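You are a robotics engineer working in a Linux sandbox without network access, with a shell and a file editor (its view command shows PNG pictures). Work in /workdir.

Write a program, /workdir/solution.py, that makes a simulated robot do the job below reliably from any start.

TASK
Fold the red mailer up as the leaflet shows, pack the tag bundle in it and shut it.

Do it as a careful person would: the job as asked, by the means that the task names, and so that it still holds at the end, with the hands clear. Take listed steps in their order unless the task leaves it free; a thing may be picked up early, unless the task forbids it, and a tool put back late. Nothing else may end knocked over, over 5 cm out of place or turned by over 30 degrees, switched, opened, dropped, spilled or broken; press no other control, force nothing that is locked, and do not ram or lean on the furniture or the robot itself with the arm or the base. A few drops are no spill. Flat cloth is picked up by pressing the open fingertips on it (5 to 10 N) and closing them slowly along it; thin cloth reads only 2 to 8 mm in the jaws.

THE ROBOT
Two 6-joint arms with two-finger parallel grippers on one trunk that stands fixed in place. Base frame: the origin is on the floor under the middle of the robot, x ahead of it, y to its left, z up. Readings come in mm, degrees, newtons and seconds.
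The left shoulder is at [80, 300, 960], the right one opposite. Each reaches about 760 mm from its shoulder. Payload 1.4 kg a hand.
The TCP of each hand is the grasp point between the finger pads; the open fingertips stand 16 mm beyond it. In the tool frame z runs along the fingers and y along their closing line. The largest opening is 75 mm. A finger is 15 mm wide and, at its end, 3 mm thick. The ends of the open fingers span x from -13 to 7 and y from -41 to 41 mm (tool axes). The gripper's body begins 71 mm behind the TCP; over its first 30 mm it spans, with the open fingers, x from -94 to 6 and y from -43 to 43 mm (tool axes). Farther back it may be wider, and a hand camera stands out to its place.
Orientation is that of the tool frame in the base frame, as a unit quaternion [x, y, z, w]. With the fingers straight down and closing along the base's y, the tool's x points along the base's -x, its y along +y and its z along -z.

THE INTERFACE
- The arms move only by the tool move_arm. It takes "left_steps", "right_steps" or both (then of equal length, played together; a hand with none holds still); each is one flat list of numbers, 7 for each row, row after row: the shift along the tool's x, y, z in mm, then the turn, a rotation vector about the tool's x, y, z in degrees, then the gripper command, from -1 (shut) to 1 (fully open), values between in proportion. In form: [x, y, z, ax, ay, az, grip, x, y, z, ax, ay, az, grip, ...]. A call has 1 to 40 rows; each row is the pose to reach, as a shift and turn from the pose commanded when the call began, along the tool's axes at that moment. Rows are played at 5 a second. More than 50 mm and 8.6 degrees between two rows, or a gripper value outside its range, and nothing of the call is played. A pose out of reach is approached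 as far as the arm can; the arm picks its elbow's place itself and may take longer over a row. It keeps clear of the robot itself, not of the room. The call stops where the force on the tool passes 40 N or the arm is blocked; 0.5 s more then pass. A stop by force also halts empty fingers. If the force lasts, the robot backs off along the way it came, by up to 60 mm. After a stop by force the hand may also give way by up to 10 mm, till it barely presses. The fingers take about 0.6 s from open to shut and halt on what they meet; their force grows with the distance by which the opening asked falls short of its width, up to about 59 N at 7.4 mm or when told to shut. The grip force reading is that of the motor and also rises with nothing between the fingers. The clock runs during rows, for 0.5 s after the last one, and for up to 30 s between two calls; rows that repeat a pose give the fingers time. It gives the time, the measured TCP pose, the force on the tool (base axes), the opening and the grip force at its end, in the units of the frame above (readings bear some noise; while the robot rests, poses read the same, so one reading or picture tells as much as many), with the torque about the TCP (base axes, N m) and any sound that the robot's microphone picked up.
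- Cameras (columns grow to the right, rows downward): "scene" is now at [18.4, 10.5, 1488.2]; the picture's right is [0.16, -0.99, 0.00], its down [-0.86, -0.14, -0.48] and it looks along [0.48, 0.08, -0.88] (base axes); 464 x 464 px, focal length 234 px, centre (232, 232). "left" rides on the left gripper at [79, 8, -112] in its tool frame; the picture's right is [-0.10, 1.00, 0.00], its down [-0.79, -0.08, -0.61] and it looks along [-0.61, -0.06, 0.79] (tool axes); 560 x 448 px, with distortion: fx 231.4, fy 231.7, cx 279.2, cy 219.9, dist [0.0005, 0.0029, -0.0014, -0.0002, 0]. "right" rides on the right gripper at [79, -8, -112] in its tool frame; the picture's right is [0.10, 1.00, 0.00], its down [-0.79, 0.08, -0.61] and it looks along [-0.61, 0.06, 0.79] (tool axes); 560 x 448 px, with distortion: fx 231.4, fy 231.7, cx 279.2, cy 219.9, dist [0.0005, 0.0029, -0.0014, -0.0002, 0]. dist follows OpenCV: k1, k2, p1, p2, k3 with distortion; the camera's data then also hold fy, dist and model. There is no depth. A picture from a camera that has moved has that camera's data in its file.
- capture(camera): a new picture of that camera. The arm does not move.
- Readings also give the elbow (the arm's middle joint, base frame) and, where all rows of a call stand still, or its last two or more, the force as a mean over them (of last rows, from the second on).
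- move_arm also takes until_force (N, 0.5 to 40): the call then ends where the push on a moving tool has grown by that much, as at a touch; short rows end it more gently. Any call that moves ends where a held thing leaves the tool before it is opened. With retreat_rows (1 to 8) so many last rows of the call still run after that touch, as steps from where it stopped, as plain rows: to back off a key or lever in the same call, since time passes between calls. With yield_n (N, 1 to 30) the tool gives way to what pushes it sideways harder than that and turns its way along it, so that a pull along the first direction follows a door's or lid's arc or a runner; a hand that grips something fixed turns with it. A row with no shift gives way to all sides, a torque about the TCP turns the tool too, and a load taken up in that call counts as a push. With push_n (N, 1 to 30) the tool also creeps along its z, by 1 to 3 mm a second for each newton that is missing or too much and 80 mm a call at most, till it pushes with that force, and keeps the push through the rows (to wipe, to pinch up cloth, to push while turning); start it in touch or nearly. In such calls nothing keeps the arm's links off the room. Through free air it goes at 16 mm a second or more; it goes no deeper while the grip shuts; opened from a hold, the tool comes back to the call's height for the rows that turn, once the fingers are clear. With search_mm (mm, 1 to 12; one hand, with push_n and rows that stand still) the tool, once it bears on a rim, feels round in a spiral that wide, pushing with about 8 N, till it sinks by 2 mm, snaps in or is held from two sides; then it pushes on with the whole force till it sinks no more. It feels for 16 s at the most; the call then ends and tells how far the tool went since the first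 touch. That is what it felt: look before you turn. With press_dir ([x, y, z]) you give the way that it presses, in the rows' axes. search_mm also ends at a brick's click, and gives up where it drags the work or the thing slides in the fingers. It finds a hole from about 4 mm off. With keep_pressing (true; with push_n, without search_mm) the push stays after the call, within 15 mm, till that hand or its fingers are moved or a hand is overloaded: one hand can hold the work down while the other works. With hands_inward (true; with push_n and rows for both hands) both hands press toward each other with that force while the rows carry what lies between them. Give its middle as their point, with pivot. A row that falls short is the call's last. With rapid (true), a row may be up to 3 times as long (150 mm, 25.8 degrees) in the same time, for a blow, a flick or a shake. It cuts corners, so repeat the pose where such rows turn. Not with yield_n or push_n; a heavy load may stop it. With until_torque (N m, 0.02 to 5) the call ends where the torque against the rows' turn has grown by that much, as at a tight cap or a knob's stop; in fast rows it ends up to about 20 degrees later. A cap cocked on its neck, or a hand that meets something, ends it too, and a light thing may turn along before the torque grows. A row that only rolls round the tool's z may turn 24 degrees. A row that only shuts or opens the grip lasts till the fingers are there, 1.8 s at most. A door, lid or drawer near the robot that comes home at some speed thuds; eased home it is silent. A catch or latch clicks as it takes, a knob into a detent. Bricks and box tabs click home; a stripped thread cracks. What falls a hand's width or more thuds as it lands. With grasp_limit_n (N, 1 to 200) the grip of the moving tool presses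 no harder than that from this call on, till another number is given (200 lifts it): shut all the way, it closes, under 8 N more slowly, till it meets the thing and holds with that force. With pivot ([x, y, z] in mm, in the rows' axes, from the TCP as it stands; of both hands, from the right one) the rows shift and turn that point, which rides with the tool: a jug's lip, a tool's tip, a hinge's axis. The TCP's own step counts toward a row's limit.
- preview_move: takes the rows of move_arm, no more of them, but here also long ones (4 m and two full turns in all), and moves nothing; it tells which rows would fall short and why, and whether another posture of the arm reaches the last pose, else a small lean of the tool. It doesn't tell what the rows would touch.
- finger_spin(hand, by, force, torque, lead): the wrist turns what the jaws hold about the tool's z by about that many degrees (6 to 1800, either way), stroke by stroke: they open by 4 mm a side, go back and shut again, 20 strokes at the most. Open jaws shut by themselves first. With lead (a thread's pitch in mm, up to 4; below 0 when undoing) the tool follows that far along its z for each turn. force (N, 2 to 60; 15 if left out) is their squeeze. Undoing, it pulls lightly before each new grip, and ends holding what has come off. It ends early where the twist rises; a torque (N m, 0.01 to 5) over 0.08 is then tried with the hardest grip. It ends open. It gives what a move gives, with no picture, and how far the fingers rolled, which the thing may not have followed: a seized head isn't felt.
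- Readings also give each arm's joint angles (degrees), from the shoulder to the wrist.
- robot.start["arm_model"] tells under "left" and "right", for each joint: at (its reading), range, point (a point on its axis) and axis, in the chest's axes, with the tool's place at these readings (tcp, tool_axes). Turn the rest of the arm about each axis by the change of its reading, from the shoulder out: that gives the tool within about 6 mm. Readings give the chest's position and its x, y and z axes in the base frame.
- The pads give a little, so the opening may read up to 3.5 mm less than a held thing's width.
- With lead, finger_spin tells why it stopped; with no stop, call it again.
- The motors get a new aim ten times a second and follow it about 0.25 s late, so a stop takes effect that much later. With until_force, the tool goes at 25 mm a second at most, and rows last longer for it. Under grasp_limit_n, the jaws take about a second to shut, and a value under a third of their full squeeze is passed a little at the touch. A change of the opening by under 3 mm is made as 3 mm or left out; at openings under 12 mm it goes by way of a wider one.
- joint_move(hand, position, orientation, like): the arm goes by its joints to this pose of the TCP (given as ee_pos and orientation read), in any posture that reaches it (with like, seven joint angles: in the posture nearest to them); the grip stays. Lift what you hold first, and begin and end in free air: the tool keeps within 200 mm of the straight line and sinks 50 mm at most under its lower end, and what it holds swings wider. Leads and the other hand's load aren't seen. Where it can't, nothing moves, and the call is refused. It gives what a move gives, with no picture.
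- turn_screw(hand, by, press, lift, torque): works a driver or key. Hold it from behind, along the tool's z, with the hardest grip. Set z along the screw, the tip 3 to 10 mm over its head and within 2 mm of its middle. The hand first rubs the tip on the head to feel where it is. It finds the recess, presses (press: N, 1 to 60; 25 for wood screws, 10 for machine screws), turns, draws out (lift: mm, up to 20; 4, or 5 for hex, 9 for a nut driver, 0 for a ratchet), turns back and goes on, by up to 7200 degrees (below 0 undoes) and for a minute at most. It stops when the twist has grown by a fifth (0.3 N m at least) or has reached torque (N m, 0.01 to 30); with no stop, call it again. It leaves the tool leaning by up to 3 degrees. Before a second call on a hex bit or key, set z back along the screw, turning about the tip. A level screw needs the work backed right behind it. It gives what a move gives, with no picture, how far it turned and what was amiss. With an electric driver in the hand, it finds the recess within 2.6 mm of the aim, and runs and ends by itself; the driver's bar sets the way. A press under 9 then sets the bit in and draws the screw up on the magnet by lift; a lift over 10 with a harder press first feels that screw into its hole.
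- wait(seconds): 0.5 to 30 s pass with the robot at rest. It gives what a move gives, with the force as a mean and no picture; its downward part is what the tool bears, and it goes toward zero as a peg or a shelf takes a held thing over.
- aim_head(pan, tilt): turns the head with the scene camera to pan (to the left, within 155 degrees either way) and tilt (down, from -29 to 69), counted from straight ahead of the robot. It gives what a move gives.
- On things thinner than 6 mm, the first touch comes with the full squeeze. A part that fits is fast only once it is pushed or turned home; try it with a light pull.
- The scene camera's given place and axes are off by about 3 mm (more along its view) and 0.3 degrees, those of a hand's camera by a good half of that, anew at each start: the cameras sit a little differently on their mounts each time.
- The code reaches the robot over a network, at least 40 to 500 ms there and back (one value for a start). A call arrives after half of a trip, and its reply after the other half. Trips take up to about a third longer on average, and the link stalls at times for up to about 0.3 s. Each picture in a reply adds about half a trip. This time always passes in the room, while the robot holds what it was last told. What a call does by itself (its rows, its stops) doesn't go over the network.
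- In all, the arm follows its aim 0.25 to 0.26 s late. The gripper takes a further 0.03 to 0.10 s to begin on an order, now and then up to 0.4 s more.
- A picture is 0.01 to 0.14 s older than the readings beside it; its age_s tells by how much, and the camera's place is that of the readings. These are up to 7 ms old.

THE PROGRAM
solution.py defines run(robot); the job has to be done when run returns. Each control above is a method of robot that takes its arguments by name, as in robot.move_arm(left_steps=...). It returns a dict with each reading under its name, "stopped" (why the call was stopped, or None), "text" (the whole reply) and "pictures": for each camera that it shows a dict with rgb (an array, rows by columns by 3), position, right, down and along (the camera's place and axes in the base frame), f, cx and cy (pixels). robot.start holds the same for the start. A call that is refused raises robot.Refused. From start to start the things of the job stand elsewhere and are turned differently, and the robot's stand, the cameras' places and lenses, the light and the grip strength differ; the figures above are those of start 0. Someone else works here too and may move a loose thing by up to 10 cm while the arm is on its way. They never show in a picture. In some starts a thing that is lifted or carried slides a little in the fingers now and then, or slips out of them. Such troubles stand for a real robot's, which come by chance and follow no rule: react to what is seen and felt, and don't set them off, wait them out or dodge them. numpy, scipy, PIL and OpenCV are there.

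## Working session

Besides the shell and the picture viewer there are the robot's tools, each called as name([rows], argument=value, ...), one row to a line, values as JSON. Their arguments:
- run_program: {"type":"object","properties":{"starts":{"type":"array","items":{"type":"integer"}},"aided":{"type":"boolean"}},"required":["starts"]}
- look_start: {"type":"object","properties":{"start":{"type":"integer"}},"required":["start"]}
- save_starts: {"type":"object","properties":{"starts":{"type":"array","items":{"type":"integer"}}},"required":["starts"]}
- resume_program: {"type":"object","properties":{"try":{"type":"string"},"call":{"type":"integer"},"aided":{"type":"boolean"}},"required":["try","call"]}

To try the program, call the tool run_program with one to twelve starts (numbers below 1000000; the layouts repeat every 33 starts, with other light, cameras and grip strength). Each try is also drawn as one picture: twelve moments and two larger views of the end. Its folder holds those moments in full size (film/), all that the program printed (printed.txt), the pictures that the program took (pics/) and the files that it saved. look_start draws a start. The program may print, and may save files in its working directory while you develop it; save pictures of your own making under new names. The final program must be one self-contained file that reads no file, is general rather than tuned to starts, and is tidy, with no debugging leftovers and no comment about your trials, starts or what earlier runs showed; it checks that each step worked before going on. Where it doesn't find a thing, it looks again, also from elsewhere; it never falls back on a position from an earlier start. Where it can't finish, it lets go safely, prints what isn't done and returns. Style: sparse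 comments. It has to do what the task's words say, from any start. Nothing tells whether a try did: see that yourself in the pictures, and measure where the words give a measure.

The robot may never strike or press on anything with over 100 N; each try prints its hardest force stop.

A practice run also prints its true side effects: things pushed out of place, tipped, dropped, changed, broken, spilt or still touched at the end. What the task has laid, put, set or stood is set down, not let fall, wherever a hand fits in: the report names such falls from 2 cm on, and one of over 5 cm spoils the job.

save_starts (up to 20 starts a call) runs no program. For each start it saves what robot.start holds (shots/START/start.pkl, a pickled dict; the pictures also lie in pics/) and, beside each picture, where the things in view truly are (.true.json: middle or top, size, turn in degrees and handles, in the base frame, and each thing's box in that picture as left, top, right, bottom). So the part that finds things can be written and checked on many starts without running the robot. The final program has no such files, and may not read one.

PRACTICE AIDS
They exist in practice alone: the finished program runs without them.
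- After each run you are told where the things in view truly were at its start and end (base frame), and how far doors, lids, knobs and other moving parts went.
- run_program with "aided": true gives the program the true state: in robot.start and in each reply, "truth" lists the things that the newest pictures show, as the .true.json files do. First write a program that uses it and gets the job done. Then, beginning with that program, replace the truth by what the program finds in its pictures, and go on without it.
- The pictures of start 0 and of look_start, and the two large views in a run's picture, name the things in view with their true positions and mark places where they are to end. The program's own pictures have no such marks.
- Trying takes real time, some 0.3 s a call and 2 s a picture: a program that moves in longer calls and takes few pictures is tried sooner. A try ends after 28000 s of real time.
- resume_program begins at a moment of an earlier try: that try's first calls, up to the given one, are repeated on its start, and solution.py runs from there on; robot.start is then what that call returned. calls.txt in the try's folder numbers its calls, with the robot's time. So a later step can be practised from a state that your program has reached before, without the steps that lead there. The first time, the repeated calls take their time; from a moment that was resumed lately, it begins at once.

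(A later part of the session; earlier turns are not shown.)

```bash
cd /workdir && cat dev/h_move.py dev/m_run.py
```

```text
# ---------------------------------------------------------------- moving the blank and the bundle about

SPOTS = [vec(u, v, CARD) for u, v in ((-104, 0), (104, 0), (0, 138), (0, 0), (0, -66), (-155, 0), (155, 0), (0, 203))]
BLANK = card_points(Mailer((0, 0, 0)))[::2] - TABLE * UP
GRIP_STYLES = [(tilt, turn, flip) for tilt in (0, 10, 20, 30, 40) for turn in (0, 180) for flip in (1, -1)]


def blank_points(place):
    return BLANK @ spin([0, 0, place[2]]).T + vec(*place[:2], TABLE)


def places_between(*stops, step=12):
    path = [stops[0]]
    for a, b in zip(stops, stops[1:]):
        count = int((np.linalg.norm((b - a)[:2]) + 2.4 * abs(b[2] - a[2])) / step) + 1
        path += [a + (b - a) * (i + 1) / count for i in range(count)]
    return path


def outward(hand, p):
    """The bearing and distance of a point from a shoulder."""
    x, y = (p - shoulder(hand))[:2]
    return np.degrees(np.arctan2(y, x)), np.hypot(x, y)


def leaning(hand, p, tilt):
    """The shut fingers on a point, the hand leaning toward its shoulder."""
    out = outward(hand, p)[0]
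    R = frame(pointing(out - 15 * SIGN[hand], tilt), -pointing(out, 90))
    return Aim(p, R, tip=lowest_tip(R))


def bundle_grip(bundle, style, lift=0.0):
    tilt, turn, flip = style
    R = bundle.R @ spin([0, 0, turn]) @ frame(vec(-sin(tilt), 0, -cos(tilt)), vec(flip, 0, 0))
    return Aim(bundle.origin + UP * (7 + lift) + R[:, 2] * (8, 8, 0), R, OPEN, tip=lowest_tip(R) * (1, 0, 1))


class Mover(Eyes):
    @property
    def first_place(self):
        """Where the left hand reaches the tip of the flat lid."""
        return vec(max(380, self.table.front + 52), 110, 0)

    @property
    def edge_place(self):
        """Where the front wall sticks out over the table's edge."""
        return vec(self.table.front + 79, 100, -80) if self.table.front < 345 else vec(self.table.front + 73, 100, -90)

    @property
    def bench_place(self):
        return vec(max(410, self.table.front + 54), max(75, self.table.right + 220), -90)

    def blank_room(self, place, bundle):
        points = blank_points(place)
        return min(self.table.leaflet_gap(points), points[:, 0].min() - 130, self.table.margin(Mailer(place).at(0, 45)) - 25,
                   99 if bundle is None else bundle.gap(points))

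    def route(self, bundle):
        """Places along which the flat blank gets to the first place, and whether they have room enough."""
        start, goal = self.box.place, self.first_place
        turn = -wrap(start[2])
        goals = [vec(*goal[:2], start[2] + t) for t in (turn, turn - 360 * np.sign(turn))[:1 + (abs(turn) > 120)]]
        needed = min(self.blank_room(start, bundle) - 3, self.blank_room(goal, bundle) - 3, 18)

        def options():
            yield from ((start, end) for end in goals)
            for dx, dy in ((0, 0), (0, 40), (-30, 40), (0, 80), (30, 40), (-30, 90), (30, 90), (0, 130), (-40, 140), (-30, 0), (0, -40)):
                for end in goals:
                    x, y = goal[:2] + (dx, dy)
                    yield from ((start, vec(x, y, start[2]), end), (start, vec(x, y, end[2]), end),
                                (start, vec(x, y, start[2]), vec(x, y, end[2]), end))

        def room(stops):
            return min(self.blank_room(place, bundle) for place in places_between(*stops, step=25))
        stops = choose(options(), room, needed, -np.inf)
        return stops, room(stops) >= needed

    def shove_plan(self, path):
        """Fingertips of both hands on the flat blank along a path of its places, or None."""
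        checked = [Mailer(path[i]) for i in np.linspace(0, len(path) - 1, 5).astype(int)]
        things = None if self.bundle is None else self.bundle.points()
        best = 2, None
        for spots in ((a, b) for a in SPOTS for b in SPOTS if np.linalg.norm(a - b) > 145):
            points = [[blank.at(*spot) for spot in spots] for blank in checked]
            far = [max(outward(hand, p[k])[1] for p in points) for k, hand in enumerate(HANDS)]
            if max(far) > 640 or min(min(a[1] - b[1] - 10, *map(self.table.margin, (a, b))) for a, b in points) < 12:
                continue
            tilts = [np.clip((d - 440) / 3.6, 12, 44) for d in far]
            aims = [[leaning(hand, p[k], tilts[k]) for k, hand in enumerate(HANDS)] for p in points]
            best = max(best, (min(min(self.room('left', [a], b, things), self.room('right', [b], a, things)) for a, b in aims),
                              (spots, tilts)), key=lambda x: x[0])
            if best[0] > 12:
                break
        if best[1]:
            return {hand: [leaning(hand, Mailer(place).at(*spot), tilt) for place in path]
                    for hand, spot, tilt in zip(HANDS, *best[1])}

    def drag(self, rows, force):
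        """Presses fingertips down, takes along what lies under them, and lifts them."""
        self.together({h: [r[0].shifted(UP * 3), r[0].but(push=-UP * 4), r[0].but(push=-UP * force)] for h, r in rows.items()}, 50)
        pulls = {}
        for hand, aims in rows.items():
            ways = np.gradient([a.p for a in aims], axis=0)
            ways /= np.linalg.norm(ways, axis=1, keepdims=True) + 0.5
            drawn = [a.but(push=force * (0.55 * way - UP)) for a, way in zip(aims, ways)]
            pulls[hand] = drawn + [drawn[-1], aims[-1].but(push=-force * UP)]
        self.together(pulls, 80)
        self.together({hand: [aims[-1], aims[-1].shifted(UP * 30)] for hand, aims in rows.items()}, 60)

    def bring_blank(self):
        """Shoves and turns the flat blank to the first place."""
        for _ in range(16):
            blank = self.box
            miss = self.first_place - blank.place
            if np.abs(miss[:2]).max() < 15 and abs(wrap(miss[2])) < 7:
                return self.park()
            *stops, end = self.route(self.bundle)[0]
            past = end - stops[-1]
            path = places_between(*stops, end + np.clip(past / 2, (-4, -4, -8), (4, 4, 8)))
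            plans = (self.shove_plan(path[:count]) for count in dict.fromkeys(min(n, len(path)) for n in (16, 12, 9, 6, 3)))
            rows = next(filter(None, plans), None) or self.pull_plan()
            for hand in HANDS:
                if hand not in rows or self.room(OTHER[hand], [rows.get(OTHER[hand], rows[hand])[0]], alone=False) < 10:
                    self.park(hand)
            for hand, aims in rows.items():
                self.travel(hand, aims[0].shifted(UP * 30))
            if apart(self.see(), blank) < 8:
                self.drag(rows, 14)
                self.box = blank.at_place(path[len(next(iter(rows.values()))) - 1] if len(rows) == 2 else (*self.first_place[:2], blank.place[2]))
                self.see(place=(15, 15, 12))
        raise Trouble("the flat mailer doesn't go to its place")

    def pull_plan(self):
        """One fingertip draws the blank to where both hands reach it."""
        start, end = self.box.at(0, 25, CARD), self.box.at_place((*self.first_place[:2], self.box.place[2])).at(0, 25, CARD)
        hand = min(HANDS, key=lambda h: outward(h, start)[1])
        tilt = np.clip((outward(hand, start)[1] - 440) / 3.6, 12, 44)
        return {hand: [leaning(hand, start + (end - start) * t, tilt) for t in np.linspace(0, 1, int(np.linalg.norm(end - start) / 12) + 2)]}

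    def bundle_room(self, bundle):
        """How far a bundle stays from where the mailer is going to be worked on."""
        blanks = [blank_points(place) for place in places_between(self.first_place, self.edge_place, step=50)]
        side = np.mgrid[-75:76:15, -245:1:15, 0:1].reshape(3, -1).T + vec(*self.bench_place[:2], TABLE)
        return bundle.gap(np.vstack(blanks + [side, blank_points(self.bench_place)]))

    def clear_bundle(self):
        """Puts the bundle aside if it lies in the way of the folding."""
        for _ in range(3):
            bundle = self.bundle or self.find_bundle()
            if (bundle.gap(card_points(self.box)) > 3 and self.bundle_room(bundle) > 8 and self.route(bundle)[1]
                    and outward('right', bundle.origin)[1] < 625):
                return self.park()
            table, card = self.table, card_points(self.box)

            def merit(place):
                gaps = (self.bundle_room(place), place.gap(card), table.leaflet_gap(place.points()) - 15, table.margin(place.origin) - 15,
                        place.origin[1] - table.right - 30 * abs(sin(place.place[2])))
                return min(*gaps, 30) + min(gaps) / 10 - max(outward('right', place.origin)[1] - 520, 0) / 6 - apart(place, bundle) / 100
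            places = [Bundle((x, y, turn)) for x in np.arange(table.front + 60, table.front + 400, 25)
                      for y in table.right + vec(42, 65, 90) for turn in (0, 25, 55, 90)]
            places = sorted(places, key=merit, reverse=True)[:14]
            places = [place for place in places[:8] if self.route(place)[1]] + places
            if not any(self.carry_bundle(place) for place in places):
                self.drag_bundle(places[0].origin)
            self.park()
            self.see()
            self.find_bundle()

    def carry_way(self, style, goal, box):
        """From the grasp to the setting down: low over the table, and only just over the box's wall."""
        end = goal if box is None else Bundle((*box.at(165, -8)[:2], goal.place[2]))
        turn = wrap(end.place[2] - self.bundle.place[2])
        places = [Bundle(place) for place in np.linspace(self.bundle.place, (*end.place[:2], self.bundle.place[2] + turn), 7)]
        walls = card_points(self.box)
        walls = walls[np.abs(walls[:, 2] - TABLE - 25) < 18]
        low = 12 if not len(walls) or min(place.gap(walls) for place in places[1:]) > 6 else 56
        stops = [(self.bundle, 0)] + [(place, low) for place in places]
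        if box is not None:
            stops += [(Bundle(goal.place + (*box.way(u, v)[:2], 0)), up) for u, v, up in ((155, -10, 58), (90, -8, 58), (25, -5, 57), (0, -2, 54))]
        return [bundle_grip(place, style, up).but(width=SHUT) for place, up in stops + [(goal, 0 if box is None else CARD)]]

    def carry_plan(self, goal, box=None):
        """A style of grip and the goal, turned either way round, that the right arm reaches all the way; or None."""
        card = card_points(self.box, ['bottom'])
        card = card[card[:, 2] > TABLE + 4]

        def room(plan):
            ends = [bundle_grip(self.bundle, plan[0], 60), bundle_grip(plan[1], plan[0], 56)]
            if self.room('right', ends) < 4:
                return self.gaps.min()
            way = [bundle_grip(self.bundle, plan[0])] + [aim.but(width=58) for aim in self.carry_way(*plan, box)]
            *over, last = (hand_gap(aim, card).min(initial=99) for aim in way)
            return min(self.room('right', ends + way), min(over) + 3, last + 13)
        turn = (goal.place[2] - self.bundle.place[2] + 90) % 180 - 90
        goals = [Bundle((*goal.place[:2], self.bundle.place[2] + t)) for t in (turn, turn - 180 * np.sign(turn)) if abs(t) < 140]
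        plan = choose(((style, end) for style in GRIP_STYLES for end in goals), room, 8, -np.inf)
        return plan if room(plan) > 4 else None

    def carry_bundle(self, goal, box=None):
        """Takes the bundle to a place on the table or in the box; False if the arm can't."""
        hand = 'right'
        for _ in range(4):
            plan = self.carry_plan(goal, box)
            if plan is None:
                return False
            self.travel(hand, bundle_grip(self.bundle, plan[0], 60))
            expected, self.bundle = self.bundle, search_bundle(self.look(hand), self.bundle.origin) or self.find_bundle()
            self.bundled()  #D
            self.bundle = min((Bundle(self.bundle.place + (0, 0, turn)) for turn in (0, 180)), key=lambda b: apart(b, expected))
            if apart(self.bundle, expected) < 9 and not self.parked(hand):
                break
        else:
            raise Trouble("the tag bundle doesn't lie still")
        grasp, *way, put = self.carry_way(*plan, box)
        self.go(hand, grasp.shifted(UP * 35, width=OPEN), grasp.but(width=OPEN), speed=80)
        self.go(hand, *[grasp] * 6, grasp_limit_n=20)
        self.check_hold()
        self.bundle = None
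        self.go(hand, *way, speed=120)
        self.check_hold()
        self.go(hand, put.shifted(UP * 6), put.but(push=-UP * 3), speed=50)
        self.go(hand, *[put.but(width=61)] * 3, put.shifted(UP * 20, width=61), put.shifted(UP * 55, width=61), speed=80)
        self.bundle = goal
        return True

    def check_hold(self):
        if not 48 < self.arms['right'].width < 60:
            raise Trouble("the tag bundle isn't in the fingers")

    def drag_bundle(self, goal):
        """Draws the bundle over the table with a fingertip on its top."""
        hand = 'right'
        for _ in range(4):
            bundle = self.bundle
            along = np.clip((shoulder(hand) - bundle.origin) @ bundle.R[:, 0] / 10, -25, 25) * bundle.R[:, 0]
            start, end = (p + along + UP * Bundle.SIZE[2] for p in (bundle.origin, goal))

            def fingertip(p, roll, azimuth):
                out, far = outward(hand, p)
                tilt = np.clip((max(far, outward(hand, start)[1] - 60) - 430) / 4, 20, 64)
                R = frame(pointing(out + azimuth, tilt), -pointing(out + azimuth, 90)) @ spin([0, 0, roll])
                return Aim(p, R, tip=lowest_tip(R))
            path = np.linspace(start, end, int(np.linalg.norm(end - start) / 12) + 2)
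            ways = ([fingertip(p, roll, azimuth) for p in path] for azimuth in (0, 20, 35) for roll in (0, 90, -90, 45, -45))
            rows = choose(ways, lambda aims: self.room(hand, aims[::3], card=card_points(self.box)))
            self.travel(hand, rows[0].shifted(UP * 35))
            self.bundle = search_bundle(self.look(hand), bundle.origin) or search_bundle(self.look('scene')) or bundle
            self.bundled()  #D
            if np.linalg.norm(self.bundle.origin - bundle.origin) < 10:
                self.drag({hand: rows}, 7)
                self.bundle = Bundle((*goal[:2], bundle.place[2]))
                return
        raise Trouble("the tag bundle doesn't lie still")


# ---------------------------------------------------------------- the job

class Job(Folder):
    def __init__(self, robot):
        super().__init__(robot)
        self.ready = self.packed = False

    def prepare(self):
        self.survey()
        self.calibrate(3)
        self.clear_bundle()
        self.bring_blank()
        self.calibrate(5)
        self.clear_bundle()
        self.ready = True

    def pack(self):
        self.centre_box()
        for _ in range(4):
            self.find_bundle()
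            inside, beside = (Bundle((*self.box.at(u, v)[:2], self.box.place[2])) for u, v in ((0, 2), (172, -15)))
            if self.carry_bundle(inside, self.box):
                break
            if self.bundle.gap(beside.origin[None]) < -20 and abs(sin(self.bundle.place[2] - beside.place[2])) < 0.2:
                raise Trouble("the right arm doesn't reach into the box")
            if not self.carry_bundle(beside):
                self.drag_bundle(beside.origin)
            self.park()
        self.park()
        self.see()
        u, v, _ = self.box.local(self.find_bundle().origin)
        self.packed = abs(u) < 24 and abs(v) < 18

    def steps(self):
        """Each step's name and action, what the creases may look like after it, and whether it is done."""
        def folded(*names, least=62):
            return lambda: all(self.box.angles[name] > least for name in names)
        yield 'finding the things', self.prepare, [], lambda: self.ready
        yield 'back wall', self.back_wall, [{'back': a, 'lid': b} for a, b in ((70, -10), (25, 25), (0, 0))], folded('back', least=55)
        yield 'front wall', self.front_wall, [{'front': a} for a in (72, 35, 0)], folded('front', least=55)
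        for s in (-1, 1):
            ears = [(wall + ' ear', s) for wall in WALLS]
            yield f'{WORKER[s]} ears', partial(self.ears, s), [dict(zip(ears, x)) for x in ((88, 88), (88, 0), (0, 0))], folded(*ears)
        for s in (1, -1):
            outcomes = [side_angles(s, *x) for x in ((90, 90, 90), (45, 50, 50), (0, 17, 3))]
            yield f'{WORKER[s]} side wall', partial(self.side, s), outcomes, folded(('outer', s), ('inner', s), least=75)
        yield 'packing the tag bundle', self.pack, [], lambda: self.packed
        for s in (1, -1):
            yield f'{WORKER[s]} wing', partial(self.wing, s), [{('wing', s): a} for a in (88, 55, 0)], folded(('wing', s), least=72)
        yield 'shutting the lid', self.lid, [{'lid': a, 'tuck': b} for a, b in ((91, 88), (50, 55), (-8, 50))], folded('lid', least=82)

    def attempt(self, action, outcomes, done):
        for _ in range(4):
            try:
                action()
            except Trouble as trouble:
                print('Trouble:', trouble)
                self.troubled()  #D
                self.free_hands()
            with suppress(Trouble):
                if outcomes:
                    self.see({}, *outcomes)
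                if done():
                    return True
        return False

    def work(self):
        steps = list(self.steps())
        for k, (name, *step) in enumerate(steps):
            if self.skipped(k, name): continue  #D
            if not self.attempt(*step):
                return print('Not done:', ', '.join(name for name, *_ in steps[k:]))
        print('The mailer is packed and shut.')


def run(robot):
    job = Job(robot)
    try:
        job.work()
    except Exception as error:
        job.free_hands()
        print('Not finished:', repr(error))
```

```bash
cd /workdir && cat dev/d_arm.py dev/e_room.py dev/f_hands.py
```

```text
# ---------------------------------------------------------------- moving

POINT = vec(0, 0, 16)  # the ends of the shut fingers, in the tool frame
SHUT, OPEN = 0.0, 75.0


class Trouble(Exception):
    pass


class Aim:
    """A wanted place p of a point of the tool, with its orientation, opening and the force it is to push with."""

    def __init__(self, p, R, width=SHUT, push=(0, 0, 0), tip=POINT):
        self.p, self.R, self.width = np.array(p, float), R, width
        self.push, self.tip = np.array(push, float), np.array(tip, float)

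    def but(self, **changes):
        return Aim(**{**vars(self), **changes})

    def shifted(self, by, **changes):
        return self.but(p=self.p + by, **changes)

    def about(self, tip):
        return self.but(p=self.p + self.R @ (tip - self.tip), tip=tip)

    def tcp(self):
        return self.p - self.R @ self.tip

    def toward(self, b, t):
        def mix(x, y):
            return x + (y - x) * t
        return Aim(mix(self.p, b.p), self.R @ spin(rotvec(self.R.T @ b.R) * t), mix(self.width, b.width),
                   mix(self.push, b.push), mix(self.tip, b.tip))


class Arm:
    def __init__(self, hand, reading):
        self.hand, self.cal, self.astray = hand, CAL_MEAN.copy(), False
        self.read(reading)
        self.sent = self.q.copy()
        self.aim = self.actual()

    def read(self, reading):
        R = Rotation.from_quat(reading[self.hand + '_orientation']).as_matrix()
        self.q = ik(self.hand, np.array(reading[self.hand + '_ee_pos'], float), R)[0]
        self.width = reading[self.hand + '_gripper_width']
        self.force = np.array(reading[self.hand + '_contact_force'], float)

    def bent(self):
        return self.q + sag(self.hand, self.q) + FLEX * (self.q - self.sent)

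    def actual(self, tip=POINT):
        return Aim(*true_pose(self.hand, self.cal, self.bent()), self.width, tip=0 * UP).about(tip)

    def joints(self, aim):
        """The angles to command for an aim, and their margin."""
        B, base = spin([self.cal[9], self.cal[10], 0]), shoulder(self.hand)
        q, margin = ik(self.hand, base + B.T @ (aim.tcp() - base - self.cal[6:9]), B.T @ aim.R)
        p, R, axes, points = fk(self.hand, q)
        give = (1 + FLEX) * np.degrees(levers(axes, points, p + R @ aim.tip) @ aim.push / STIFF)
        return q - self.cal[:6] - sag(self.hand, q) + give, margin

    def aim_at(self, q, width):
        return Aim(*true_pose(self.hand, self.cal, q + sag(self.hand, q)), width, tip=0 * UP).about(POINT)

    def pushing(self, tip=POINT):
        """The force that the tool pushes with, told from the joints' give."""
        p, R, axes, points = fk(self.hand, self.q)
        weight = 1 / vec(1.3, 1.5, 1.5, 0.1, 0.1, 0.1)
        A = levers(axes, points, p + R @ tip) * weight[:, None]
        return np.linalg.lstsq(A, np.radians(self.sent - self.q) * STIFF * weight, rcond=None)[0]


class Motion:
    def __init__(self, robot):
        self.robot = robot
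        self.arms = {h: Arm(h, robot.start) for h in HANDS}
        self.heard = ''

    def row_count(self, hand, a, b, speed):
        (p0, R0), (p1, R1) = (fk(hand, self.arms[hand].joints(x)[0])[:2] for x in (a, b))
        far = max(np.linalg.norm(p1 - p0), np.linalg.norm(b.p - a.p))
        return int(max(far / (speed / 5), np.linalg.norm(rotvec(R0.T @ R1)) / min(7, speed / 10), abs(b.width - a.width) / 25) + 0.99) or 1

    def swing(self, hand, aim, start=None, pace=1.0):
        """Rows on which the joints turn evenly."""
        arm = self.arms[hand]
        start = start or arm.aim
        q0, q1 = arm.joints(start)[0], arm.joints(aim)[0]
        poses = [fk(hand, q0 + (q1 - q0) * t)[:2] for t in np.linspace(0, 1, 9)]
        steps = [max(np.linalg.norm(b[0] - a[0]) / 42, np.linalg.norm(rotvec(a[1].T @ b[1])) / 7.5)
                 for a, b in zip(poses, poses[1:])]
        n = int(max(8 * max(steps) / pace, abs(aim.width - start.width) / 25)) + 1
        return [arm.aim_at(q0 + (q1 - q0) * t, start.width + (aim.width - start.width) * t)
                for t in np.arange(1, n) / n] + [aim]

    def play(self, rows, **options):
        """Plays the rows of one hand or both."""
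        for hand, aims in rows.items():
            if min(self.arms[hand].joints(aim)[1] for aim in aims) < 0:
                raise Trouble(f"the {hand} arm doesn't reach")
        count = max(map(len, rows.values()))
        for first in range(0, count, 40):
            steps, ends = {}, {}
            for hand, aims in rows.items():
                arm = self.arms[hand]
                p0, R0 = fk(hand, arm.sent)[:2]
                steps[hand + '_steps'] = numbers = []
                for i in range(first, min(first + 40, count)):
                    aim = aims[min(i, len(aims) - 1)]
                    q = arm.joints(aim)[0]
                    p, R = fk(hand, q)[:2]
                    numbers += map(float, [*(R0.T @ (p - p0)), *rotvec(R0.T @ R), np.clip(aim.width / 37.5 - 1, -1, 1)])
                    ends[hand] = q, aim
            try:
                self.take(self.robot.move_arm(**steps, **options), ends)
            except self.robot.Refused as refusal:
                raise Trouble(str(refusal))

    def take(self, reply, ends):
        self.heard += reply['text']
        short = reply['stopped'] or ('out of reach' in reply['text'] and 'out of reach')
        for hand, arm in self.arms.items():
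            arm.read(reply)
            if hand in ends:
                arm.sent, arm.aim = ends[hand]
                if short:
                    arm.sent, arm.astray = arm.q.copy(), True
                    arm.aim = arm.actual()
        if short:
            raise Trouble(f'the arm stopped: {short}')

    def settle(self, hand):
        """Makes the command agree with the arm again after a move that fell short."""
        arm = self.arms[hand]
        p, R = fk(hand, arm.q)[:2]
        with suppress(self.robot.Refused):
            self.take(self.robot.joint_move(hand=hand, position=p.tolist(), orientation=Rotation.from_matrix(R).as_quat().tolist()),
                      {hand: (arm.q.copy(), arm.actual())})
        arm.astray = False

    def go(self, hand, *aims, speed=120, **options):
        self.together({hand: aims}, speed, **options)

    def together(self, ways, speed, **options):
        """Moves the hands, in step, along straight lines through their aims."""
        rows = {hand: [self.arms[hand].aim] for hand in ways}
        for goals in zip(*ways.values()):
            legs = [(hand, rows[hand][-1].about(b.tip), b) for hand, b in zip(ways, goals)]
            count = max(self.row_count(*leg, speed) for leg in legs)
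            for hand, a, b in legs:
                rows[hand] += [a.toward(b, (i + 1) / count) for i in range(count)]
        self.play({hand: aims[1:] for hand, aims in rows.items()}, **options)

    def pause(self, seconds):
        self.take(self.robot.wait(seconds=seconds), {})


# ---------------------------------------------------------------- room for the hands

def block(*corners):
    hull = ConvexHull(np.array(corners, float))
    return np.unique(hull.equations.round(5), axis=0), hull.points


def slab(*levels):
    """A convex piece from its cuts across the tool: (z, x from, x to, y from, y to) each."""
    return block(*[(x, y, z) for z, x0, x1, y0, y1 in levels for x in (x0, x1) for y in (y0, y1)])


FINGER = [slab((16, -5, 7, 0, 2.8), (-13, -33, 7, 0, 9)), slab((-13, -33, 7, 0, 9), (-52, -72, 7, 0, 25), (-68, -80, 7, 0, 25))]
PALM = [slab((-64, -94, 7, -43, 43), (-101, -94, 7, -43, 43)), slab((-101, -78, -10, -34, 34), (-170, -78, -10, -34, 34)),
        slab((-100, -10, 100, -20, 20), (-138, -10, 100, -20, 20))]
# balls round the links: link, place, radius
BALLS = np.array([(0, 0, 0, -150, 43), (0, 12, 0, -80, 36), (0, 16, 0, -17, 36), (1, -5, 0, -60, 49), (1, -67, 0, 0, 36),
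                  (1, 0, 0, -6, 36), (2, -44, 0, -150, 33), (2, -55, 22, -72, 41), (2, -55, -22, -72, 41),
                  (2, -20, 0, -35, 30), (2, 88, 0, -120, 14)], float)


def skin(pieces, step=14):
    """Points along the edges of convex pieces."""
    points = [a + (b - a) * t for _, corners in pieces for i, a in enumerate(corners) for j, b in enumerate(corners[:i])
              if i ^ j in (1, 2) or i - j == 4 for t in np.linspace(0, 1, int(np.linalg.norm(b - a) / step) + 2)]
    return np.unique(np.round(points, 2), axis=0)


FINGER_SKIN, PALM_SKIN = skin(FINGER), skin(PALM, 20)


def hand_points(aim):
    finger = FINGER_SKIN + (0, aim.width / 2, 0)
    return np.vstack([finger, finger * (1, -1, 1), PALM_SKIN]) @ aim.R.T + aim.tcp()


def hand_gap(aim, points):
    """How far each point is from the hand."""
    local = (points - aim.tcp()) @ aim.R
    beside = np.column_stack([local[:, 0], np.abs(local[:, 1]) - aim.width / 2, local[:, 2]])
    return np.min([(p @ planes[:, :3].T + planes[:, 3]).max(1)
                   for p, pieces in ((beside, FINGER), (local, PALM)) for planes, _ in pieces], axis=0)


def arm_balls(hand, q):
    p, R, axes, points = fk(hand, q)
    links = [(frame(points[k] - points[k - 1], cross(axes[1], points[k] - points[k - 1])), points[k]) for k in (3, 4)]
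    links.append((R, p))
    return np.array([links[int(b[0])][0] @ b[1:4] + links[int(b[0])][1] for b in BALLS])


def arms_gap(left, right):
    """The room between the two arms' links, from their balls."""
    gap = np.linalg.norm(left[:, None] - right, axis=2) - BALLS[:, 4:] - BALLS[:, 4]
    gap[7:, 7:] = np.inf
    return gap.min()


def body_gap(points, radius=0):
    """How far points stay from the slab that carries the arms."""
    ahead, above = points[:, 0] - 170, np.abs(points[:, 2] - 830) - 40
    return (np.hypot(np.maximum(ahead, 0), np.maximum(above, 0)) + np.minimum(np.maximum(ahead, above), 0) - radius).min()


def arm_pieces(hand, q, aim):
    """The arm and its hand as convex pieces, a little too large, for masking them in pictures."""
    ball = np.array([unit(v) for v in np.mgrid[-1:2, -1:2, -1:2].reshape(3, -1).T if v.any()])
    points = fk(hand, q)[3]
    links = [np.vstack([a + (b - a) * t + ball * 52 for t in (0, 0.5, 1)]) for a, b in zip(points[1:4], points[2:5])]
    fingers = [(skin([piece]) + (0, aim.width / 2, 0)) * (1, side, 1) for piece in FINGER for side in (1, -1)]
    return links, [piece @ aim.R.T + aim.tcp() for piece in fingers + [skin([piece]) for piece in PALM]]


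# ---------------------------------------------------------------- hands at the table

PARK = vec(-45, 0, 100, 70, 90, 0)


def pointing(azimuth, tilt):
    return vec(cos(azimuth) * sin(tilt), sin(azimuth) * sin(tilt), -cos(tilt))


def lowest_tip(R):
    """The point of the shut fingers that meets the table first."""
    return vec(1 - np.clip(30 * R[2, 0], -6, 6), -np.clip(15 * R[2, 1], -2.7, 2.7), 16)


def facing(hand, p, z, x, most=106):
    """An orientation with z as given and x as near to the wanted way as the wrist can roll."""
    R = frame(z, x)
    for _ in range(4):
        roll = ik(hand, p - R @ POINT, R)[0][5]
        R = R @ spin([0, 0, SIGN[hand] * (roll - np.clip(roll, -most, most))])
    return R


class Hands(Motion):
    def __init__(self, robot):
        super().__init__(robot)
        self.box = self.bundle = self.table = None

    def shape(self, hand, aim):
        q, margin = self.arms[hand].joints(aim)
        return aim, hand_points(aim), arm_balls(hand, q), (q, margin)

    def room(self, hand, aims, other=None, card=None, floor=None, alone=True):
        """The least room, in mm, that a hand has at these aims; a joint's margin counts 1 mm a degree."""
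        beside, its_points, its_balls, _ = self.shape(OTHER[hand], other or self.arms[OTHER[hand]].aim)
        gaps = []
        for aim, points, balls, (q, margin) in (self.shape(hand, aim) for aim in aims):
            commanded = hand_points(Aim(*fk(hand, q)[:2], aim.width, tip=0 * UP))
            gaps.append([margin, arms_gap(balls, its_balls), hand_gap(aim, its_points).min(), hand_gap(beside, points).min(),
                         min(body_gap(points), body_gap(commanded)) + 6, body_gap(balls[:6], BALLS[:6, 4]),
                         points[-len(PALM_SKIN):, 2].min() - TABLE if floor is None else points[:, 2].min() - TABLE - floor,
                         99 if card is None else hand_gap(aim, card).min(),
                         self.table.leaflet_gap(points)])
        self.gaps = np.min(gaps, axis=0)
        return self.gaps.min() if alone else self.gaps[1:4].min()

    def things(self):
        points = card_points(self.box)
        return points if self.bundle is None else np.vstack([points, self.bundle.points()])

    def travel(self, hand, goal):
        """Takes a free hand to a goal on a way that keeps clear of everything."""
        arm, things = self.arms[hand], self.things()
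        start = arm.aim.but(push=0 * UP)
        middle = (arm.joints(start)[0] + arm.joints(goal)[0]) / 2
        park = arm.aim_at(PARK, goal.width)
        ways = [[]] + [[arm.aim_at(middle - (0, up, 0, 0, 0, 0), goal.width)] for up in (8, 16, 26)]
        for up in (50, 110):
            a, b = start.shifted(UP * up), goal.shifted(UP * up)
            ways += [[a], [b], [a, b]]
        a, b = (x.shifted(-50 * x.R[:, 2] + 20 * UP) for x in (start, goal))
        ways += [[a], [b], [a, b], [park], [a, park, b]]
        needed = min(self.room(hand, [start, goal], card=things, floor=0) - 3, 15)
        best = -np.inf, None
        for way in ways:
            stops = [start] + way + [goal]
            rows = sum((self.swing(hand, b, a) for a, b in zip(stops, stops[1:])), [])
            best = max(best, (self.room(hand, rows, card=things, floor=0), rows), key=lambda x: x[0])
            if best[0] >= needed:
                break
        if best[0] < min(needed, 2):
            raise Trouble(f'no free way for the {hand} hand')
        self.play({hand: best[1]})

    def parked(self, hand):
        return np.abs(self.arms[hand].sent - PARK).max() < 10

    def park(self, *hands):
        for hand in hands or HANDS:
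            if not self.parked(hand):
                self.travel(hand, self.arms[hand].aim_at(PARK, SHUT))

    def let_go(self, hand, back=60):
        aim = self.arms[hand].aim.but(push=0 * UP)
        self.go(hand, aim, aim.shifted(UP * 4), aim.shifted(-aim.R[:, 2] * back), speed=90)

    def free_hands(self):
        """Lets go of whatever the hands hold or press on, and takes them out of the way."""
        order = sorted(HANDS, key=lambda hand: np.linalg.norm(self.arms[hand].aim.push))
        for hand in order:
            arm = self.arms[hand]
            with suppress(Trouble):
                if arm.astray:
                    self.settle(hand)
                if not self.parked(hand):
                    loose = arm.actual().but(width=min(arm.width + 16, OPEN))
                    ways = [loose.shifted(way * far) for far in (70, 40) for way in (-loose.R[:, 2], UP, unit(UP - loose.R[:, 2]))]
                    self.go(hand, loose, loose, choose(ways, lambda aim: self.room(hand, [aim]), 5, -np.inf), speed=60, grasp_limit_n=200)
        for hand in order * 2:
            with suppress(Trouble):
                self.park(hand)


def choose(options, room, enough=10, least=0):
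    """The first option with enough room, else the one with the most."""
    best = -np.inf, None
    for option in options:
        best = max(best, (room(option), option), key=lambda x: x[0])
        if best[0] >= enough:
            break
    if best[0] < least:
        raise Trouble('no room for the hands')
    return best[1]
```

```bash
cd /workdir && cat dev/g_eyes.py dev/b_model.py dev/dbg.py
```

```text
# ---------------------------------------------------------------- looking

HEAD_AIMS = (10, 60), (-15, 55), (30, 50)
FLAT = doubts()


def camera_pose(hand, cal, mount):
    q, offset, axes = mount
    p, R = true_pose(hand, cal, q)
    return p + R @ (offset + cal[11:14]), R @ spin(cal[14:17]) @ axes


def apart(a, b):
    """How far a thing has moved between two places, its turn counted too."""
    return np.linalg.norm(a.place[:2] - b.place[:2]) + 1.5 * abs(wrap(a.place[2] - b.place[2]))


class Eyes(Hands):
    def __init__(self, robot):
        super().__init__(robot)
        self.scene_error = np.zeros(6)
        self.loose = set()  # the creases that may have moved
        self.sights = []  # for each place of the flat blank: that place and the cameras' poses as it showed them

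    def look(self, camera):
        view = View(self.robot.capture(camera=camera)['pictures'][camera])
        view.camera = camera
        if camera in HANDS:
            arm = self.arms[camera]
            p, R = fk(camera, arm.q)[:2]
            view.mount = arm.bent(), R.T @ (view.position - p), R.T @ view.axes
            view.position, view.axes = camera_pose(camera, arm.cal, view.mount)
            view.doubt = np.multiply(view.doubt, 1 + np.linalg.norm(arm.aim.push) / 3)
        else:
            view.mount = view.position, view.axes
            view = view.nudged(self.scene_error)
        for hand, arm in self.arms.items():
            links, own = arm_pieces(hand, arm.q, arm.actual())
            view.hidden |= cv2.dilate(view.paint(own if hand == camera else links + own), np.ones((5, 5), np.uint8))
        return view

    def see(self, *guesses, place=(8, 8, 5)):
        """Looks where the mailer stands and how it is folded, starting from each guess at its creases."""
        views = [self.look(camera) for camera in ('scene', *HANDS) if camera == 'scene' or not self.parked(camera)]
        doubt = doubts(place, self.loose)
        fit = max((Fit(views, self.box.but(guess), doubt) for guess in guesses or [{}]), key=Fit.merit)
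        if fit.share < 0.55:
            found = search_mailer(views[0], fit.mailer)
            fit = max([fit] + [Fit(views, self.box.but(guess).at_place(found.place), doubt) for guess in guesses or [{}]], key=Fit.merit)
        self.saw(views, guesses, doubt, fit)  #D
        if fit.share < 0.3 or fit.matched < 25:
            raise Trouble("the mailer doesn't show as expected")
        self.box = fit.guess.but({name: fit.mailer.angles[name] for name in self.loose}).at_place(fit.mailer.place)
        self.override()  #D
        return self.box

    def confirm(self):
        planned = self.box
        if apart(self.see(), planned) > 14:
            raise Trouble('the mailer has been moved')

    def find_bundle(self):
        """Finds the bundle from the head, turning it and clearing the view where need be."""
        for attempt in range(3):
            bundle = search_bundle(self.look('scene'))
            if bundle is None and attempt:
                bundle = self.scan_for_bundle()
            if bundle is not None:
                self.bundle = bundle
                return bundle
            self.park('right', *['left'] * attempt)
        raise Trouble("the tag bundle doesn't show")

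    def scan_for_bundle(self):
        for y in (-150, -50, -250):
            try:
                self.travel('right', Aim((380, y, TABLE + 200), frame(pointing(10, 25), (1, 0, 0)) @ spin([0, 0, 180]), OPEN))
            except Trouble:
                continue
            bundle = search_bundle(self.look('right'))
            if bundle is not None:
                return bundle

    def survey(self):
        """Finds the flat blank, the table and the bundle."""
        self.play({hand: self.swing(hand, arm.aim_at(PARK, SHUT)) for hand, arm in self.arms.items()})
        for pan, tilt in HEAD_AIMS:
            self.take(self.robot.aim_head(pan=pan, tilt=tilt), {})
            view = self.look('scene')
            fit = Fit([view], search_mailer(view, Mailer((450, 100, 0))), FLAT)
            if fit.share > 0.6 and fit.matched > 100:
                return self.take_stock(view, fit.mailer)
        raise Trouble("the mailer doesn't show")

    def take_stock(self, view, blank):
        self.box, self.bundle = Mailer(blank.place), search_bundle(view)
        if self.bundle is not None:
            view.hidden |= cv2.dilate(view.paint([self.bundle.points()]), np.ones((5, 5), np.uint8))
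        self.table = search_table(view, blank.at(0, 45))
        self.stocked(view)  #D

    def viewpoints(self, hand, count, seen):
        """Poses, as unlike each other as can be, from which a hand's camera has the blank in view."""
        arm, things, options = self.arms[hand], self.things(), []
        toward = unit((shoulder(hand) - self.box.origin) * (1, 1, 0))
        out = np.degrees(np.arctan2(-toward[1], -toward[0]))
        far = np.linalg.norm((shoulder(hand) - self.box.origin)[:2])
        target = self.box.at(0, 30) + toward * np.clip(far - 520, 0, 160)
        for tilt, azimuth in [(5, 0)] + [(tilt, azimuth) for tilt in (25, 45) for azimuth in (0, -45, 45, -90, 90)]:
            for roll in range(-100, 101, 25):
                R = frame(pointing(out + azimuth, tilt), -pointing(out, 90)) @ spin([0, 0, roll])
                gaze = R @ unit((-0.4, 0, 0.9))
                aim = Aim(target + gaze * min(190 / gaze[2], -190) - R @ vec(79, 0, -128), R)
                aim = aim.shifted(UP * max(TABLE + 65 - aim.p[2], 0))
                q, margin = arm.joints(aim)
                if margin > 10 and gaze[2] < -0.6 and self.room(hand, [aim], card=things, floor=20) > 10 and self.gaps[4:].min() > 25:
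                    options.append((q, aim))
        picked = []
        while len(picked) < min(count, len(options)):
            known = seen + [q for q, _ in picked] or [vec(0, 45, 100, 30, 90, 100)]
            picked.append(max(options, key=lambda o: min(np.linalg.norm((o[0] - q) * (2, 1, 1, 1, 1, 0.6)) for q in known)))
        return [aim for _, aim in sorted(picked, key=lambda o: o[0][5])]

    def sight(self, view):
        """The camera's pose as the flat blank shows it, with the weight of that, or None."""
        view.doubt = 25, 5
        fit = Fit([view], self.box, FLAT / 1000, (40, 40, 30, 24, 16, 16, 10, 6, 4, 3, 2))
        self.sighted(view, fit)  #D
        if fit.share > 0.7 and fit.matched > 60:
            spread = fit.spread[-7:-1, -7:-1] + np.diag(np.repeat((0.4, 0.08), 3) ** 2)
            return view.camera, view.mount, fit.views[0].position, fit.views[0].axes, np.linalg.inv(np.linalg.cholesky(spread))

    def calibrate(self, count):
        """Learns the errors of both arms and all cameras from views of the flat blank."""
        for _ in range(3):
            self.park()
            blank = self.see()
            earlier, sights = copy.copy(self.sights), []
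            self.sights.append((blank, sights))
            for hand in HANDS:
                seen = [s[1][0] for _, group in earlier for s in group if s[0] == hand]
                for aim in self.viewpoints(hand, count, seen):
                    self.travel(hand, aim)
                    sights += filter(None, [self.sight(self.look(hand))])
                self.park(hand)
            view = self.look('scene')
            if apart(Fit([view], blank, FLAT).mailer, blank) < 2.5:
                sights += filter(None, [self.sight(view)])
                return self.adjust()
            self.sights = earlier
        raise Trouble("the mailer doesn't lie still")

    def adjust(self):
        size = len(CAL_MEAN)

        def parts(x):
            return dict(zip(HANDS, (x[:size], x[size:2 * size]))), x[2 * size:2 * size + 6], x[2 * size + 6:].reshape(-1, 3)

        def misfit(x):
            cal, scene, shifts = parts(x)
            rows = [(cal[hand] - CAL_MEAN) / CAL_SD for hand in HANDS] + [scene / np.repeat((3, 0.35), 3)]
            for (blank, sights), shift in zip(self.sights, shifts):
                turn = spin([0, 0, shift[2]])
                for camera, mount, position, axes, weight in sights:
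                    p, R = camera_pose(camera, cal[camera], mount) if camera in HANDS else (mount[0] + scene[:3], spin(scene[3:]) @ mount[1])
                    p, R = blank.origin + turn.T @ (p - blank.origin - vec(*shift[:2], 0)), turn.T @ R
                    rows.append(weight @ np.r_[p - position, rotvec(R @ axes.T)])
            return np.concatenate(rows)
        first = np.r_[self.arms['left'].cal, self.arms['right'].cal, self.scene_error, np.zeros(3 * len(self.sights))]
        solved = least_squares(misfit, first, loss='soft_l1', f_scale=3, max_nfev=30)
        self.adjusted(solved)  #D
        cal, self.scene_error, shifts = parts(solved.x)
        for hand, arm in self.arms.items():
            arm.cal = cal[hand]
            arm.aim = arm.aim_at(arm.sent, arm.aim.width)
        self.take_stock(self.look('scene'), Mailer(self.box.place + shifts[-1]))


# ---------------------------------------------------------------- the mailer
# Its frame: origin on the table under the middle of the bottom, u along the box, v toward the lid, z up.

CARD = 1.6
SIDE, TOP, INNER, END = 80.8, 127.8, 132.55, 178.0
WALL, RIM, LID, TUCK, TIP = 46.0, 92.7, 93.1, 182.7, 223.9
EAR, WING = 78.4, 72.4


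def both_sides(half):
    return half + [(-u, v) for u, v in half[::-1] if u]


def build_panels():
    """name: (parent, point on the crease, its direction, outline when flat)."""
    notch = [(0, -82), (5.5, -83.4), (9.3, -87), (10.8, -RIM)]
    ear = [(EAR, 47.8), (116, 47.8), (120.1, 52), (120.1, 75.3), (95.2, 90.2), (EAR, 91.2)]
    wing = [(WING, 95), (81.4, 96.7), (92.4, 104.8), (102.8, 118.1), (111.2, 132.9), (111.2, 164.2), (WING, 177.8)]
    tuck = [(68.3, TUCK), (68.3, 203.4), (66, 213), (57.6, 221.2), (48.5, TIP)]
    panels = {
        'bottom': (None, None, None, both_sides([(SIDE, -WALL), (SIDE, WALL)])),
        'front': ('bottom', (0, -WALL), (-1, 0), both_sides(notch + [(EAR, -RIM), (EAR, -WALL)])),
        'back': ('bottom', (0, WALL), (1, 0), both_sides([(EAR, WALL), (EAR, LID)])),
        'lid': ('back', (0, LID), (1, 0), both_sides([(WING, LID), (WING, TUCK)])),
        'tuck': ('lid', (0, TUCK), (1, 0), both_sides(tuck)),
    }
    for s in (-1, 1):
        for name, parent, u, outline in (
                ('outer', 'bottom', SIDE, [(SIDE, -46.4), (TOP, -46.4), (TOP, 46.4), (SIDE, 46.4)]),
                ('top', ('outer', s), TOP, [(TOP, -43.8), (INNER, -43.5), (INNER, 43.5), (TOP, 43.8)]),
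                ('inner', ('top', s), INNER, [(INNER, -43.5), (END, -40.7), (END, 40.7), (INNER, 43.5)]),
                ('front ear', 'front', EAR, [(u, -v) for u, v in ear[::-1]]),
                ('back ear', 'back', EAR, ear),
                ('wing', 'lid', WING, wing)):
            panels[name, s] = (parent, (s * u, 0), (0, -s), [(s * u, v) for u, v in outline[::s]])
    return panels


PANELS = build_panels()
CREASES = [name for name in PANELS if name != 'bottom']


class Mailer:
    """Where the mailer stands and how far each crease is folded."""

    def __init__(self, place, angles=None):
        self.place = np.array(place, float)  # x, y, turn of u
        self.angles = {**dict.fromkeys(CREASES, 0.0), **(angles or {})}
        self.R = spin([0, 0, self.place[2]])
        self.origin = vec(self.place[0], self.place[1], TABLE)
        self.poses = {'bottom': (self.R, self.origin)}

    def but(self, angles):
        return Mailer(self.place, {**self.angles, **angles})

    def at_place(self, place):
        return Mailer(place, self.angles)

    def pose(self, name):
        if name not in self.poses:
            parent, at, axis, _ = PANELS[name]
            R, t = self.pose(parent)
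            Q, at = spin(vec(*axis, 0) * self.angles[name]), vec(*at, CARD / 2)
            self.poses[name] = R @ Q, t + R @ (at - Q @ at)
        return self.poses[name]

    def at(self, u, v, z=0.0, on='bottom'):
        R, t = self.pose(on)
        return t + R @ vec(u, v, z)

    def way(self, u, v, z=0.0, on='bottom'):
        return self.pose(on)[0] @ vec(u, v, z)

    def local(self, p, on='bottom'):
        R, t = self.pose(on)
        return (p - t) @ R

    def corners(self, name):
        R, t = self.pose(name)
        return OUTLINES[name] @ R.T + t


OUTLINES = {name: np.array([(u, v, CARD / 2) for u, v in panel[3]]) for name, panel in PANELS.items()}


def panel_grid(outline, step=11):
    low, high = outline.min(0), outline.max(0)
    inner = [(u, v, CARD / 2) for u in np.arange(low[0] + 2, high[0], step) for v in np.arange(low[1] + 2, high[1], step)
             if cv2.pointPolygonTest(outline[:, :2].astype(np.float32), (u, v), False) > 0]
    rim = [a + (b - a) * t for a, b in zip(outline, np.roll(outline, -1, axis=0))
           for t in np.linspace(0, 1, int(np.linalg.norm(b - a) / step) + 1, endpoint=False)]
    return np.array(inner + rim)


GRIDS = {name: panel_grid(outline) for name, outline in OUTLINES.items()}


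def card_points(box, skip=(), only=PANELS):
    return np.vstack([GRIDS[name] @ box.pose(name)[0].T + box.pose(name)[1] for name in only if name not in skip])


class Bundle:
    SIZE = vec(105, 55, 22)

    def __init__(self, place, match=1.0):
        self.place, self.match = np.array(place, float), match  # x, y, turn of its long side
        self.R, self.origin = spin([0, 0, self.place[2]]), vec(*self.place[:2], TABLE)

    def points(self):
        grid = np.mgrid[-0.5:0.5:9j, -0.5:0.5:5j, 0:1:3j].reshape(3, -1).T
        return grid * self.SIZE @ self.R.T + self.origin

    def gap(self, points):
        """How far the nearest of some points is from it, seen from above."""
        beyond = np.abs((points - self.origin) @ self.R)[:, :2] - self.SIZE[:2] / 2
        return (np.linalg.norm(np.maximum(beyond, 0), axis=1) + np.minimum(beyond.max(1), 0)).min()


class Table:
    def __init__(self, front, right, left, leaflet):
        self.front, self.right, self.left, self.leaflet = front, right, left, leaflet

    def margin(self, p):
        return min(p[0] - self.front, p[1] - self.right, self.left - p[1])

    def leaflet_gap(self, points):
        height = points[:, 2] - TABLE
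        return np.max([self.leaflet[0] + 0.35 * height - points[:, 0], self.leaflet[1] - points[:, 1], height - 320], axis=0).min()

import builtins, pickle, time, traceback, base64
np.set_printoptions(precision=1, suppress=True, linewidth=200)
_out = open('out.txt', 'w')
def print(*a):
    builtins.print(*a, file=_out, flush=True)
TN = {'front wall':'front','back wall':'back','lid':'lid','tuck flap':'tuck'}
for _s,_n in ((-1,'left'),(1,'right')):
    for _a,_b in (('outer wall','outer'),('wall top','top'),('inner wall','inner'),('front ear','front ear'),('back ear','back ear'),('lid wing','wing')): TN[f'{_n} {_a}']=(_b,_s)
PIV={'front':(0,-46),'back':(0,46),'lid':(0,93.1),'tuck':(0,182.7)}
for _s in(-1,1): PIV.update({('outer',_s):(_s*80.8,0),('top',_s):(_s*127.8,0),('inner',_s):(_s*132.55,0),('front ear',_s):(_s*78.4,-70),('back ear',_s):(_s*78.4,70),('wing',_s):(_s*72.4,137.1)})
def short(n): return n if isinstance(n,str) else 'LR'[n[1]>0]+''.join(w[0] for w in n[0].split())
def fmt(ang,only=None): return ' '.join(f'{short(k)}={ang[k]:.0f}' for k in CREASES if k in ang and abs(ang[k])>0.9 and (only is None or k in only))
class Spy:
    def __init__(self, robot):
        self.robot=robot; self.start=robot.start; self.Refused=robot.Refused; self.n=0; self.ang={}; self.m=None; self.t=0; self.bundle=None; self.tilt=0; self.z=741; self.seen={}; self.piv={}; self.place=None; self.shots=0
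        self.note(robot.start)
    def note(self,r):
        self.t=r.get('time',self.t); tr=r.get('truth') or []; self.truth=tr
        for t in tr:
            nm=t['name'].replace('red mailer ','')
            if nm in TN: self.seen[TN[nm]]=t['now']; self.piv[TN[nm]]=t['pivot']
            if nm=='tag bundle': self.bundle=t
            if t['name']=='red mailer': self.place=np.array([*t['centre'][:2],t['yaw']]); self.tilt=t['tilt']; self.z=t['centre'][2]
        for t in tr:
            for sd,nm in ((-1,'left'),(1,'right')):
                if t['name']==f'red mailer {nm} inner wall' and ('top',sd) not in self.seen and abs(self.seen.get(('outer',sd),self.ang.get(('outer',sd),0)))<5:
                    self.seen['top',sd]=float(np.degrees(np.arcsin(np.clip((t['centre'][2]-741)/27.5,-1,1)))-t['now']*0.83)
        self.ang.update(self.seen); self.m=None
    def true(self,base=None):
        if self.place is None and not self.piv: return None
        ang={**(base.angles if base else self.ang),**self.seen}; x0=self.place if self.place is not None else base.place; w=1 if self.place is not None else 0.01
        def f(x):
            m=Mailer(x,ang); return np.concatenate([w*(x-x0)]+[(m.at(*PIV[k],0.8,on=k)-p)[:2] for k,p in self.piv.items() if PANELS[k][0]=='bottom' or PANELS[k][0] in self.piv])
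        return Mailer(least_squares(f,x0,loss='soft_l1').x,ang)
    def __getattr__(self,name):
        def call(**kw):
            r=getattr(self.robot,name)(**kw); self.n+=1
            if name!='capture': self.seen={}; self.piv={}; self.place=None
            if name=='capture': self.note(r); self.last=r['pictures'][kw['camera']]
            else: self.t=r.get('time',self.t)
            extra=[l for l in r['text'].split('\n') if not l.startswith(('left_','right_','time','chest','head','left joints','right joints','taken','every row'))]
            if extra and name!='capture': print('   !',self.n,extra)
            return r
        return call
def show(M,h,tag='',tip=None):
    arm=M.arms[h]; m=M.box; a=arm.actual(arm.aim.tip if tip is None else tip)
    print(f"{M.robot.n} {tag} {h[0]} at{m.local(a.p)} err{(a.p-arm.aim.p)@m.R} push{arm.pushing(a.tip)@m.R} F{-arm.force@m.R} w{arm.width}")
def packv(v):
    return dict(jpg=cv2.imencode('.png',v.rgb.astype(np.uint8))[1],hidden=np.packbits(v.hidden),position=v.position,axes=v.axes,focal=v.focal,centre=v.centre,dist=v.dist,camera=v.camera,mount=v.mount)
def dplace(a,b): d=a-b; d[2]=wrap(d[2]); return d
USE_TRUTH=False; PEEK=True; SAVE=True; STOP=99; ONCE=False
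class Dev(Job):
    first=0; step=0; offset=np.zeros(3)
    def who(self): return next(f.name for f in traceback.extract_stack()[::-1] if f.name not in('who','saw','see','confirm','peek','bundled','troubled'))
    def saw(self,views,guesses,doubt,fit):
        S=self.robot; t=S.true(fit.mailer); t=self.t=t and t.at_place(t.place+self.offset); m=fit.mailer
        if SAVE: pickle.dump(dict(views=[packv(v) for v in views],place=self.box.place,angles=self.box.angles,guesses=guesses,doubt=doubt,loose=set(self.loose),true=t and t.place,seen=dict(S.seen),fit=(m.place,m.angles),who=self.who(),step=self.step),open(f'see{S.n:03d}.pk','wb'))
        ang=' '.join(f"{short(k)}={m.angles[k]:.0f}"+(f"/{S.seen[k]:.0f}" if k in S.seen and abs(S.seen[k]-m.angles[k])>4 else '' if k in S.seen else '?') for k in CREASES if k in self.loose or (k in S.seen and abs(S.seen[k]-m.angles[k])>6))
        print(f" {S.n} {self.who()} {''.join(v.camera[0] for v in views)} {m.place.round()} e{dplace(m.place,t.place) if t else ''} {fit.share:.2f}/{fit.matched} {ang}"+(f' tilt{S.tilt}' if S.tilt>1 else ''))
    def override(self):
        if USE_TRUTH and self.t and self.ready:
            if apart(self.t,self.box)>6: self.box=self.box.at_place(self.t.place); print('   PLACE FIXED')
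            fix={k:a for k,a in self.robot.seen.items() if k in self.loose and abs(a-self.box.angles[k])>8}
            if fix: self.box=self.box.but(fix); print('   FIXED',fmt(fix))
    def peek(self,*a):
        if not PEEK: return
        S=self.robot; S.capture(camera='scene')
        for h in HANDS:
            if not self.parked(h) and np.linalg.norm(self.arms[h].aim.push)<15: S.capture(camera=h); show(self,h,'   '+self.who())
        print('       ',S.place,fmt(S.seen,self.loose))
    def stocked(self,view):
        S=self.robot; T=self.table; t=S.true(self.box)
        print(f' {S.n} stock',self.box.place,t and dplace(self.box.place,t.place),'table',T.front,T.right,T.left,T.leaflet)
        if t: self.offset=dplace(self.box.place,t.place)
        self.bundled()
    def bundled(self):
        b,t=self.bundle,self.robot.bundle
        print(f'   {self.robot.n} bundle',b and b.place,b and round(b.match,2),t and b and dplace(b.place,np.array([*t['centre'][:2],t['yaw']])+self.offset),t and (t['centre'],t['tilt']))
    def find_bundle(self):
        b=super().find_bundle(); self.bundled(); return b
    def sighted(self,view,fit):
        self.marks=getattr(self,'marks','')+f' {view.camera[0]}{fit.share:.2f}/{fit.matched}/{np.linalg.norm(fit.views[0].position-view.position):.0f}'
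    def adjusted(self,solved):
        print('   sights',self.marks,'cost',round(solved.cost,1),'n',len(solved.fun),'shift',solved.x[40:]); self.marks=''
    def troubled(self):
        print('   ',self.robot.n,' < '.join(f'{f.name}:{f.lineno}' for f in traceback.extract_tb(__import__('sys').exc_info()[2])[::-1]),getattr(self,'gaps',''))
        if ONCE: raise RuntimeError('stop')
    def skipped(self,k,name):
        if k<self.first or k>STOP: return True
        self.step=k; print(f'== {k} {name} call {self.robot.n} t={self.robot.t:.0f} cpu={time.process_time():.0f}'); self.keep(k)
    def keep(self,k):
        T=self.table
        pickle.dump(dict(arms={h:(a.cal,a.sent,vars(a.aim)) for h,a in self.arms.items()},box=self.box and (self.box.place,self.box.angles),bundle=self.bundle and self.bundle.place,table=T and (T.front,T.right,T.left,T.leaflet),
            more=dict(first=k,offset=self.offset,loose=self.loose,scene_error=self.scene_error,ready=self.ready,packed=self.packed),n=self.robot.n),open(f'state{k}.pk','wb'))
    def restore(self):
        st=pickle.loads(base64.b64decode(STATE))
        for h,(cal,sent,aim) in st['arms'].items():
            a=self.arms[h]; a.cal=cal; a.sent=sent; a.aim=Aim(**aim)
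        self.box=Mailer(*st['box']); self.bundle=None if st['bundle'] is None else Bundle(st['bundle']); self.table=Table(*st['table']); vars(self).update(st['more']); self.robot.n=st['n']
def main(M,S): M.work()
def run(robot):
    S=Spy(robot); M=Dev(S)
    try:
        if 'STATE' in globals(): M.restore()
        main(M,S)
    except Exception:
        print('' if ONCE and 'RuntimeError: stop' in traceback.format_exc() else traceback.format_exc()[-900:])
    print(f'== end call {S.n} t={S.t:.0f} cpu={time.process_time():.0f}')
```

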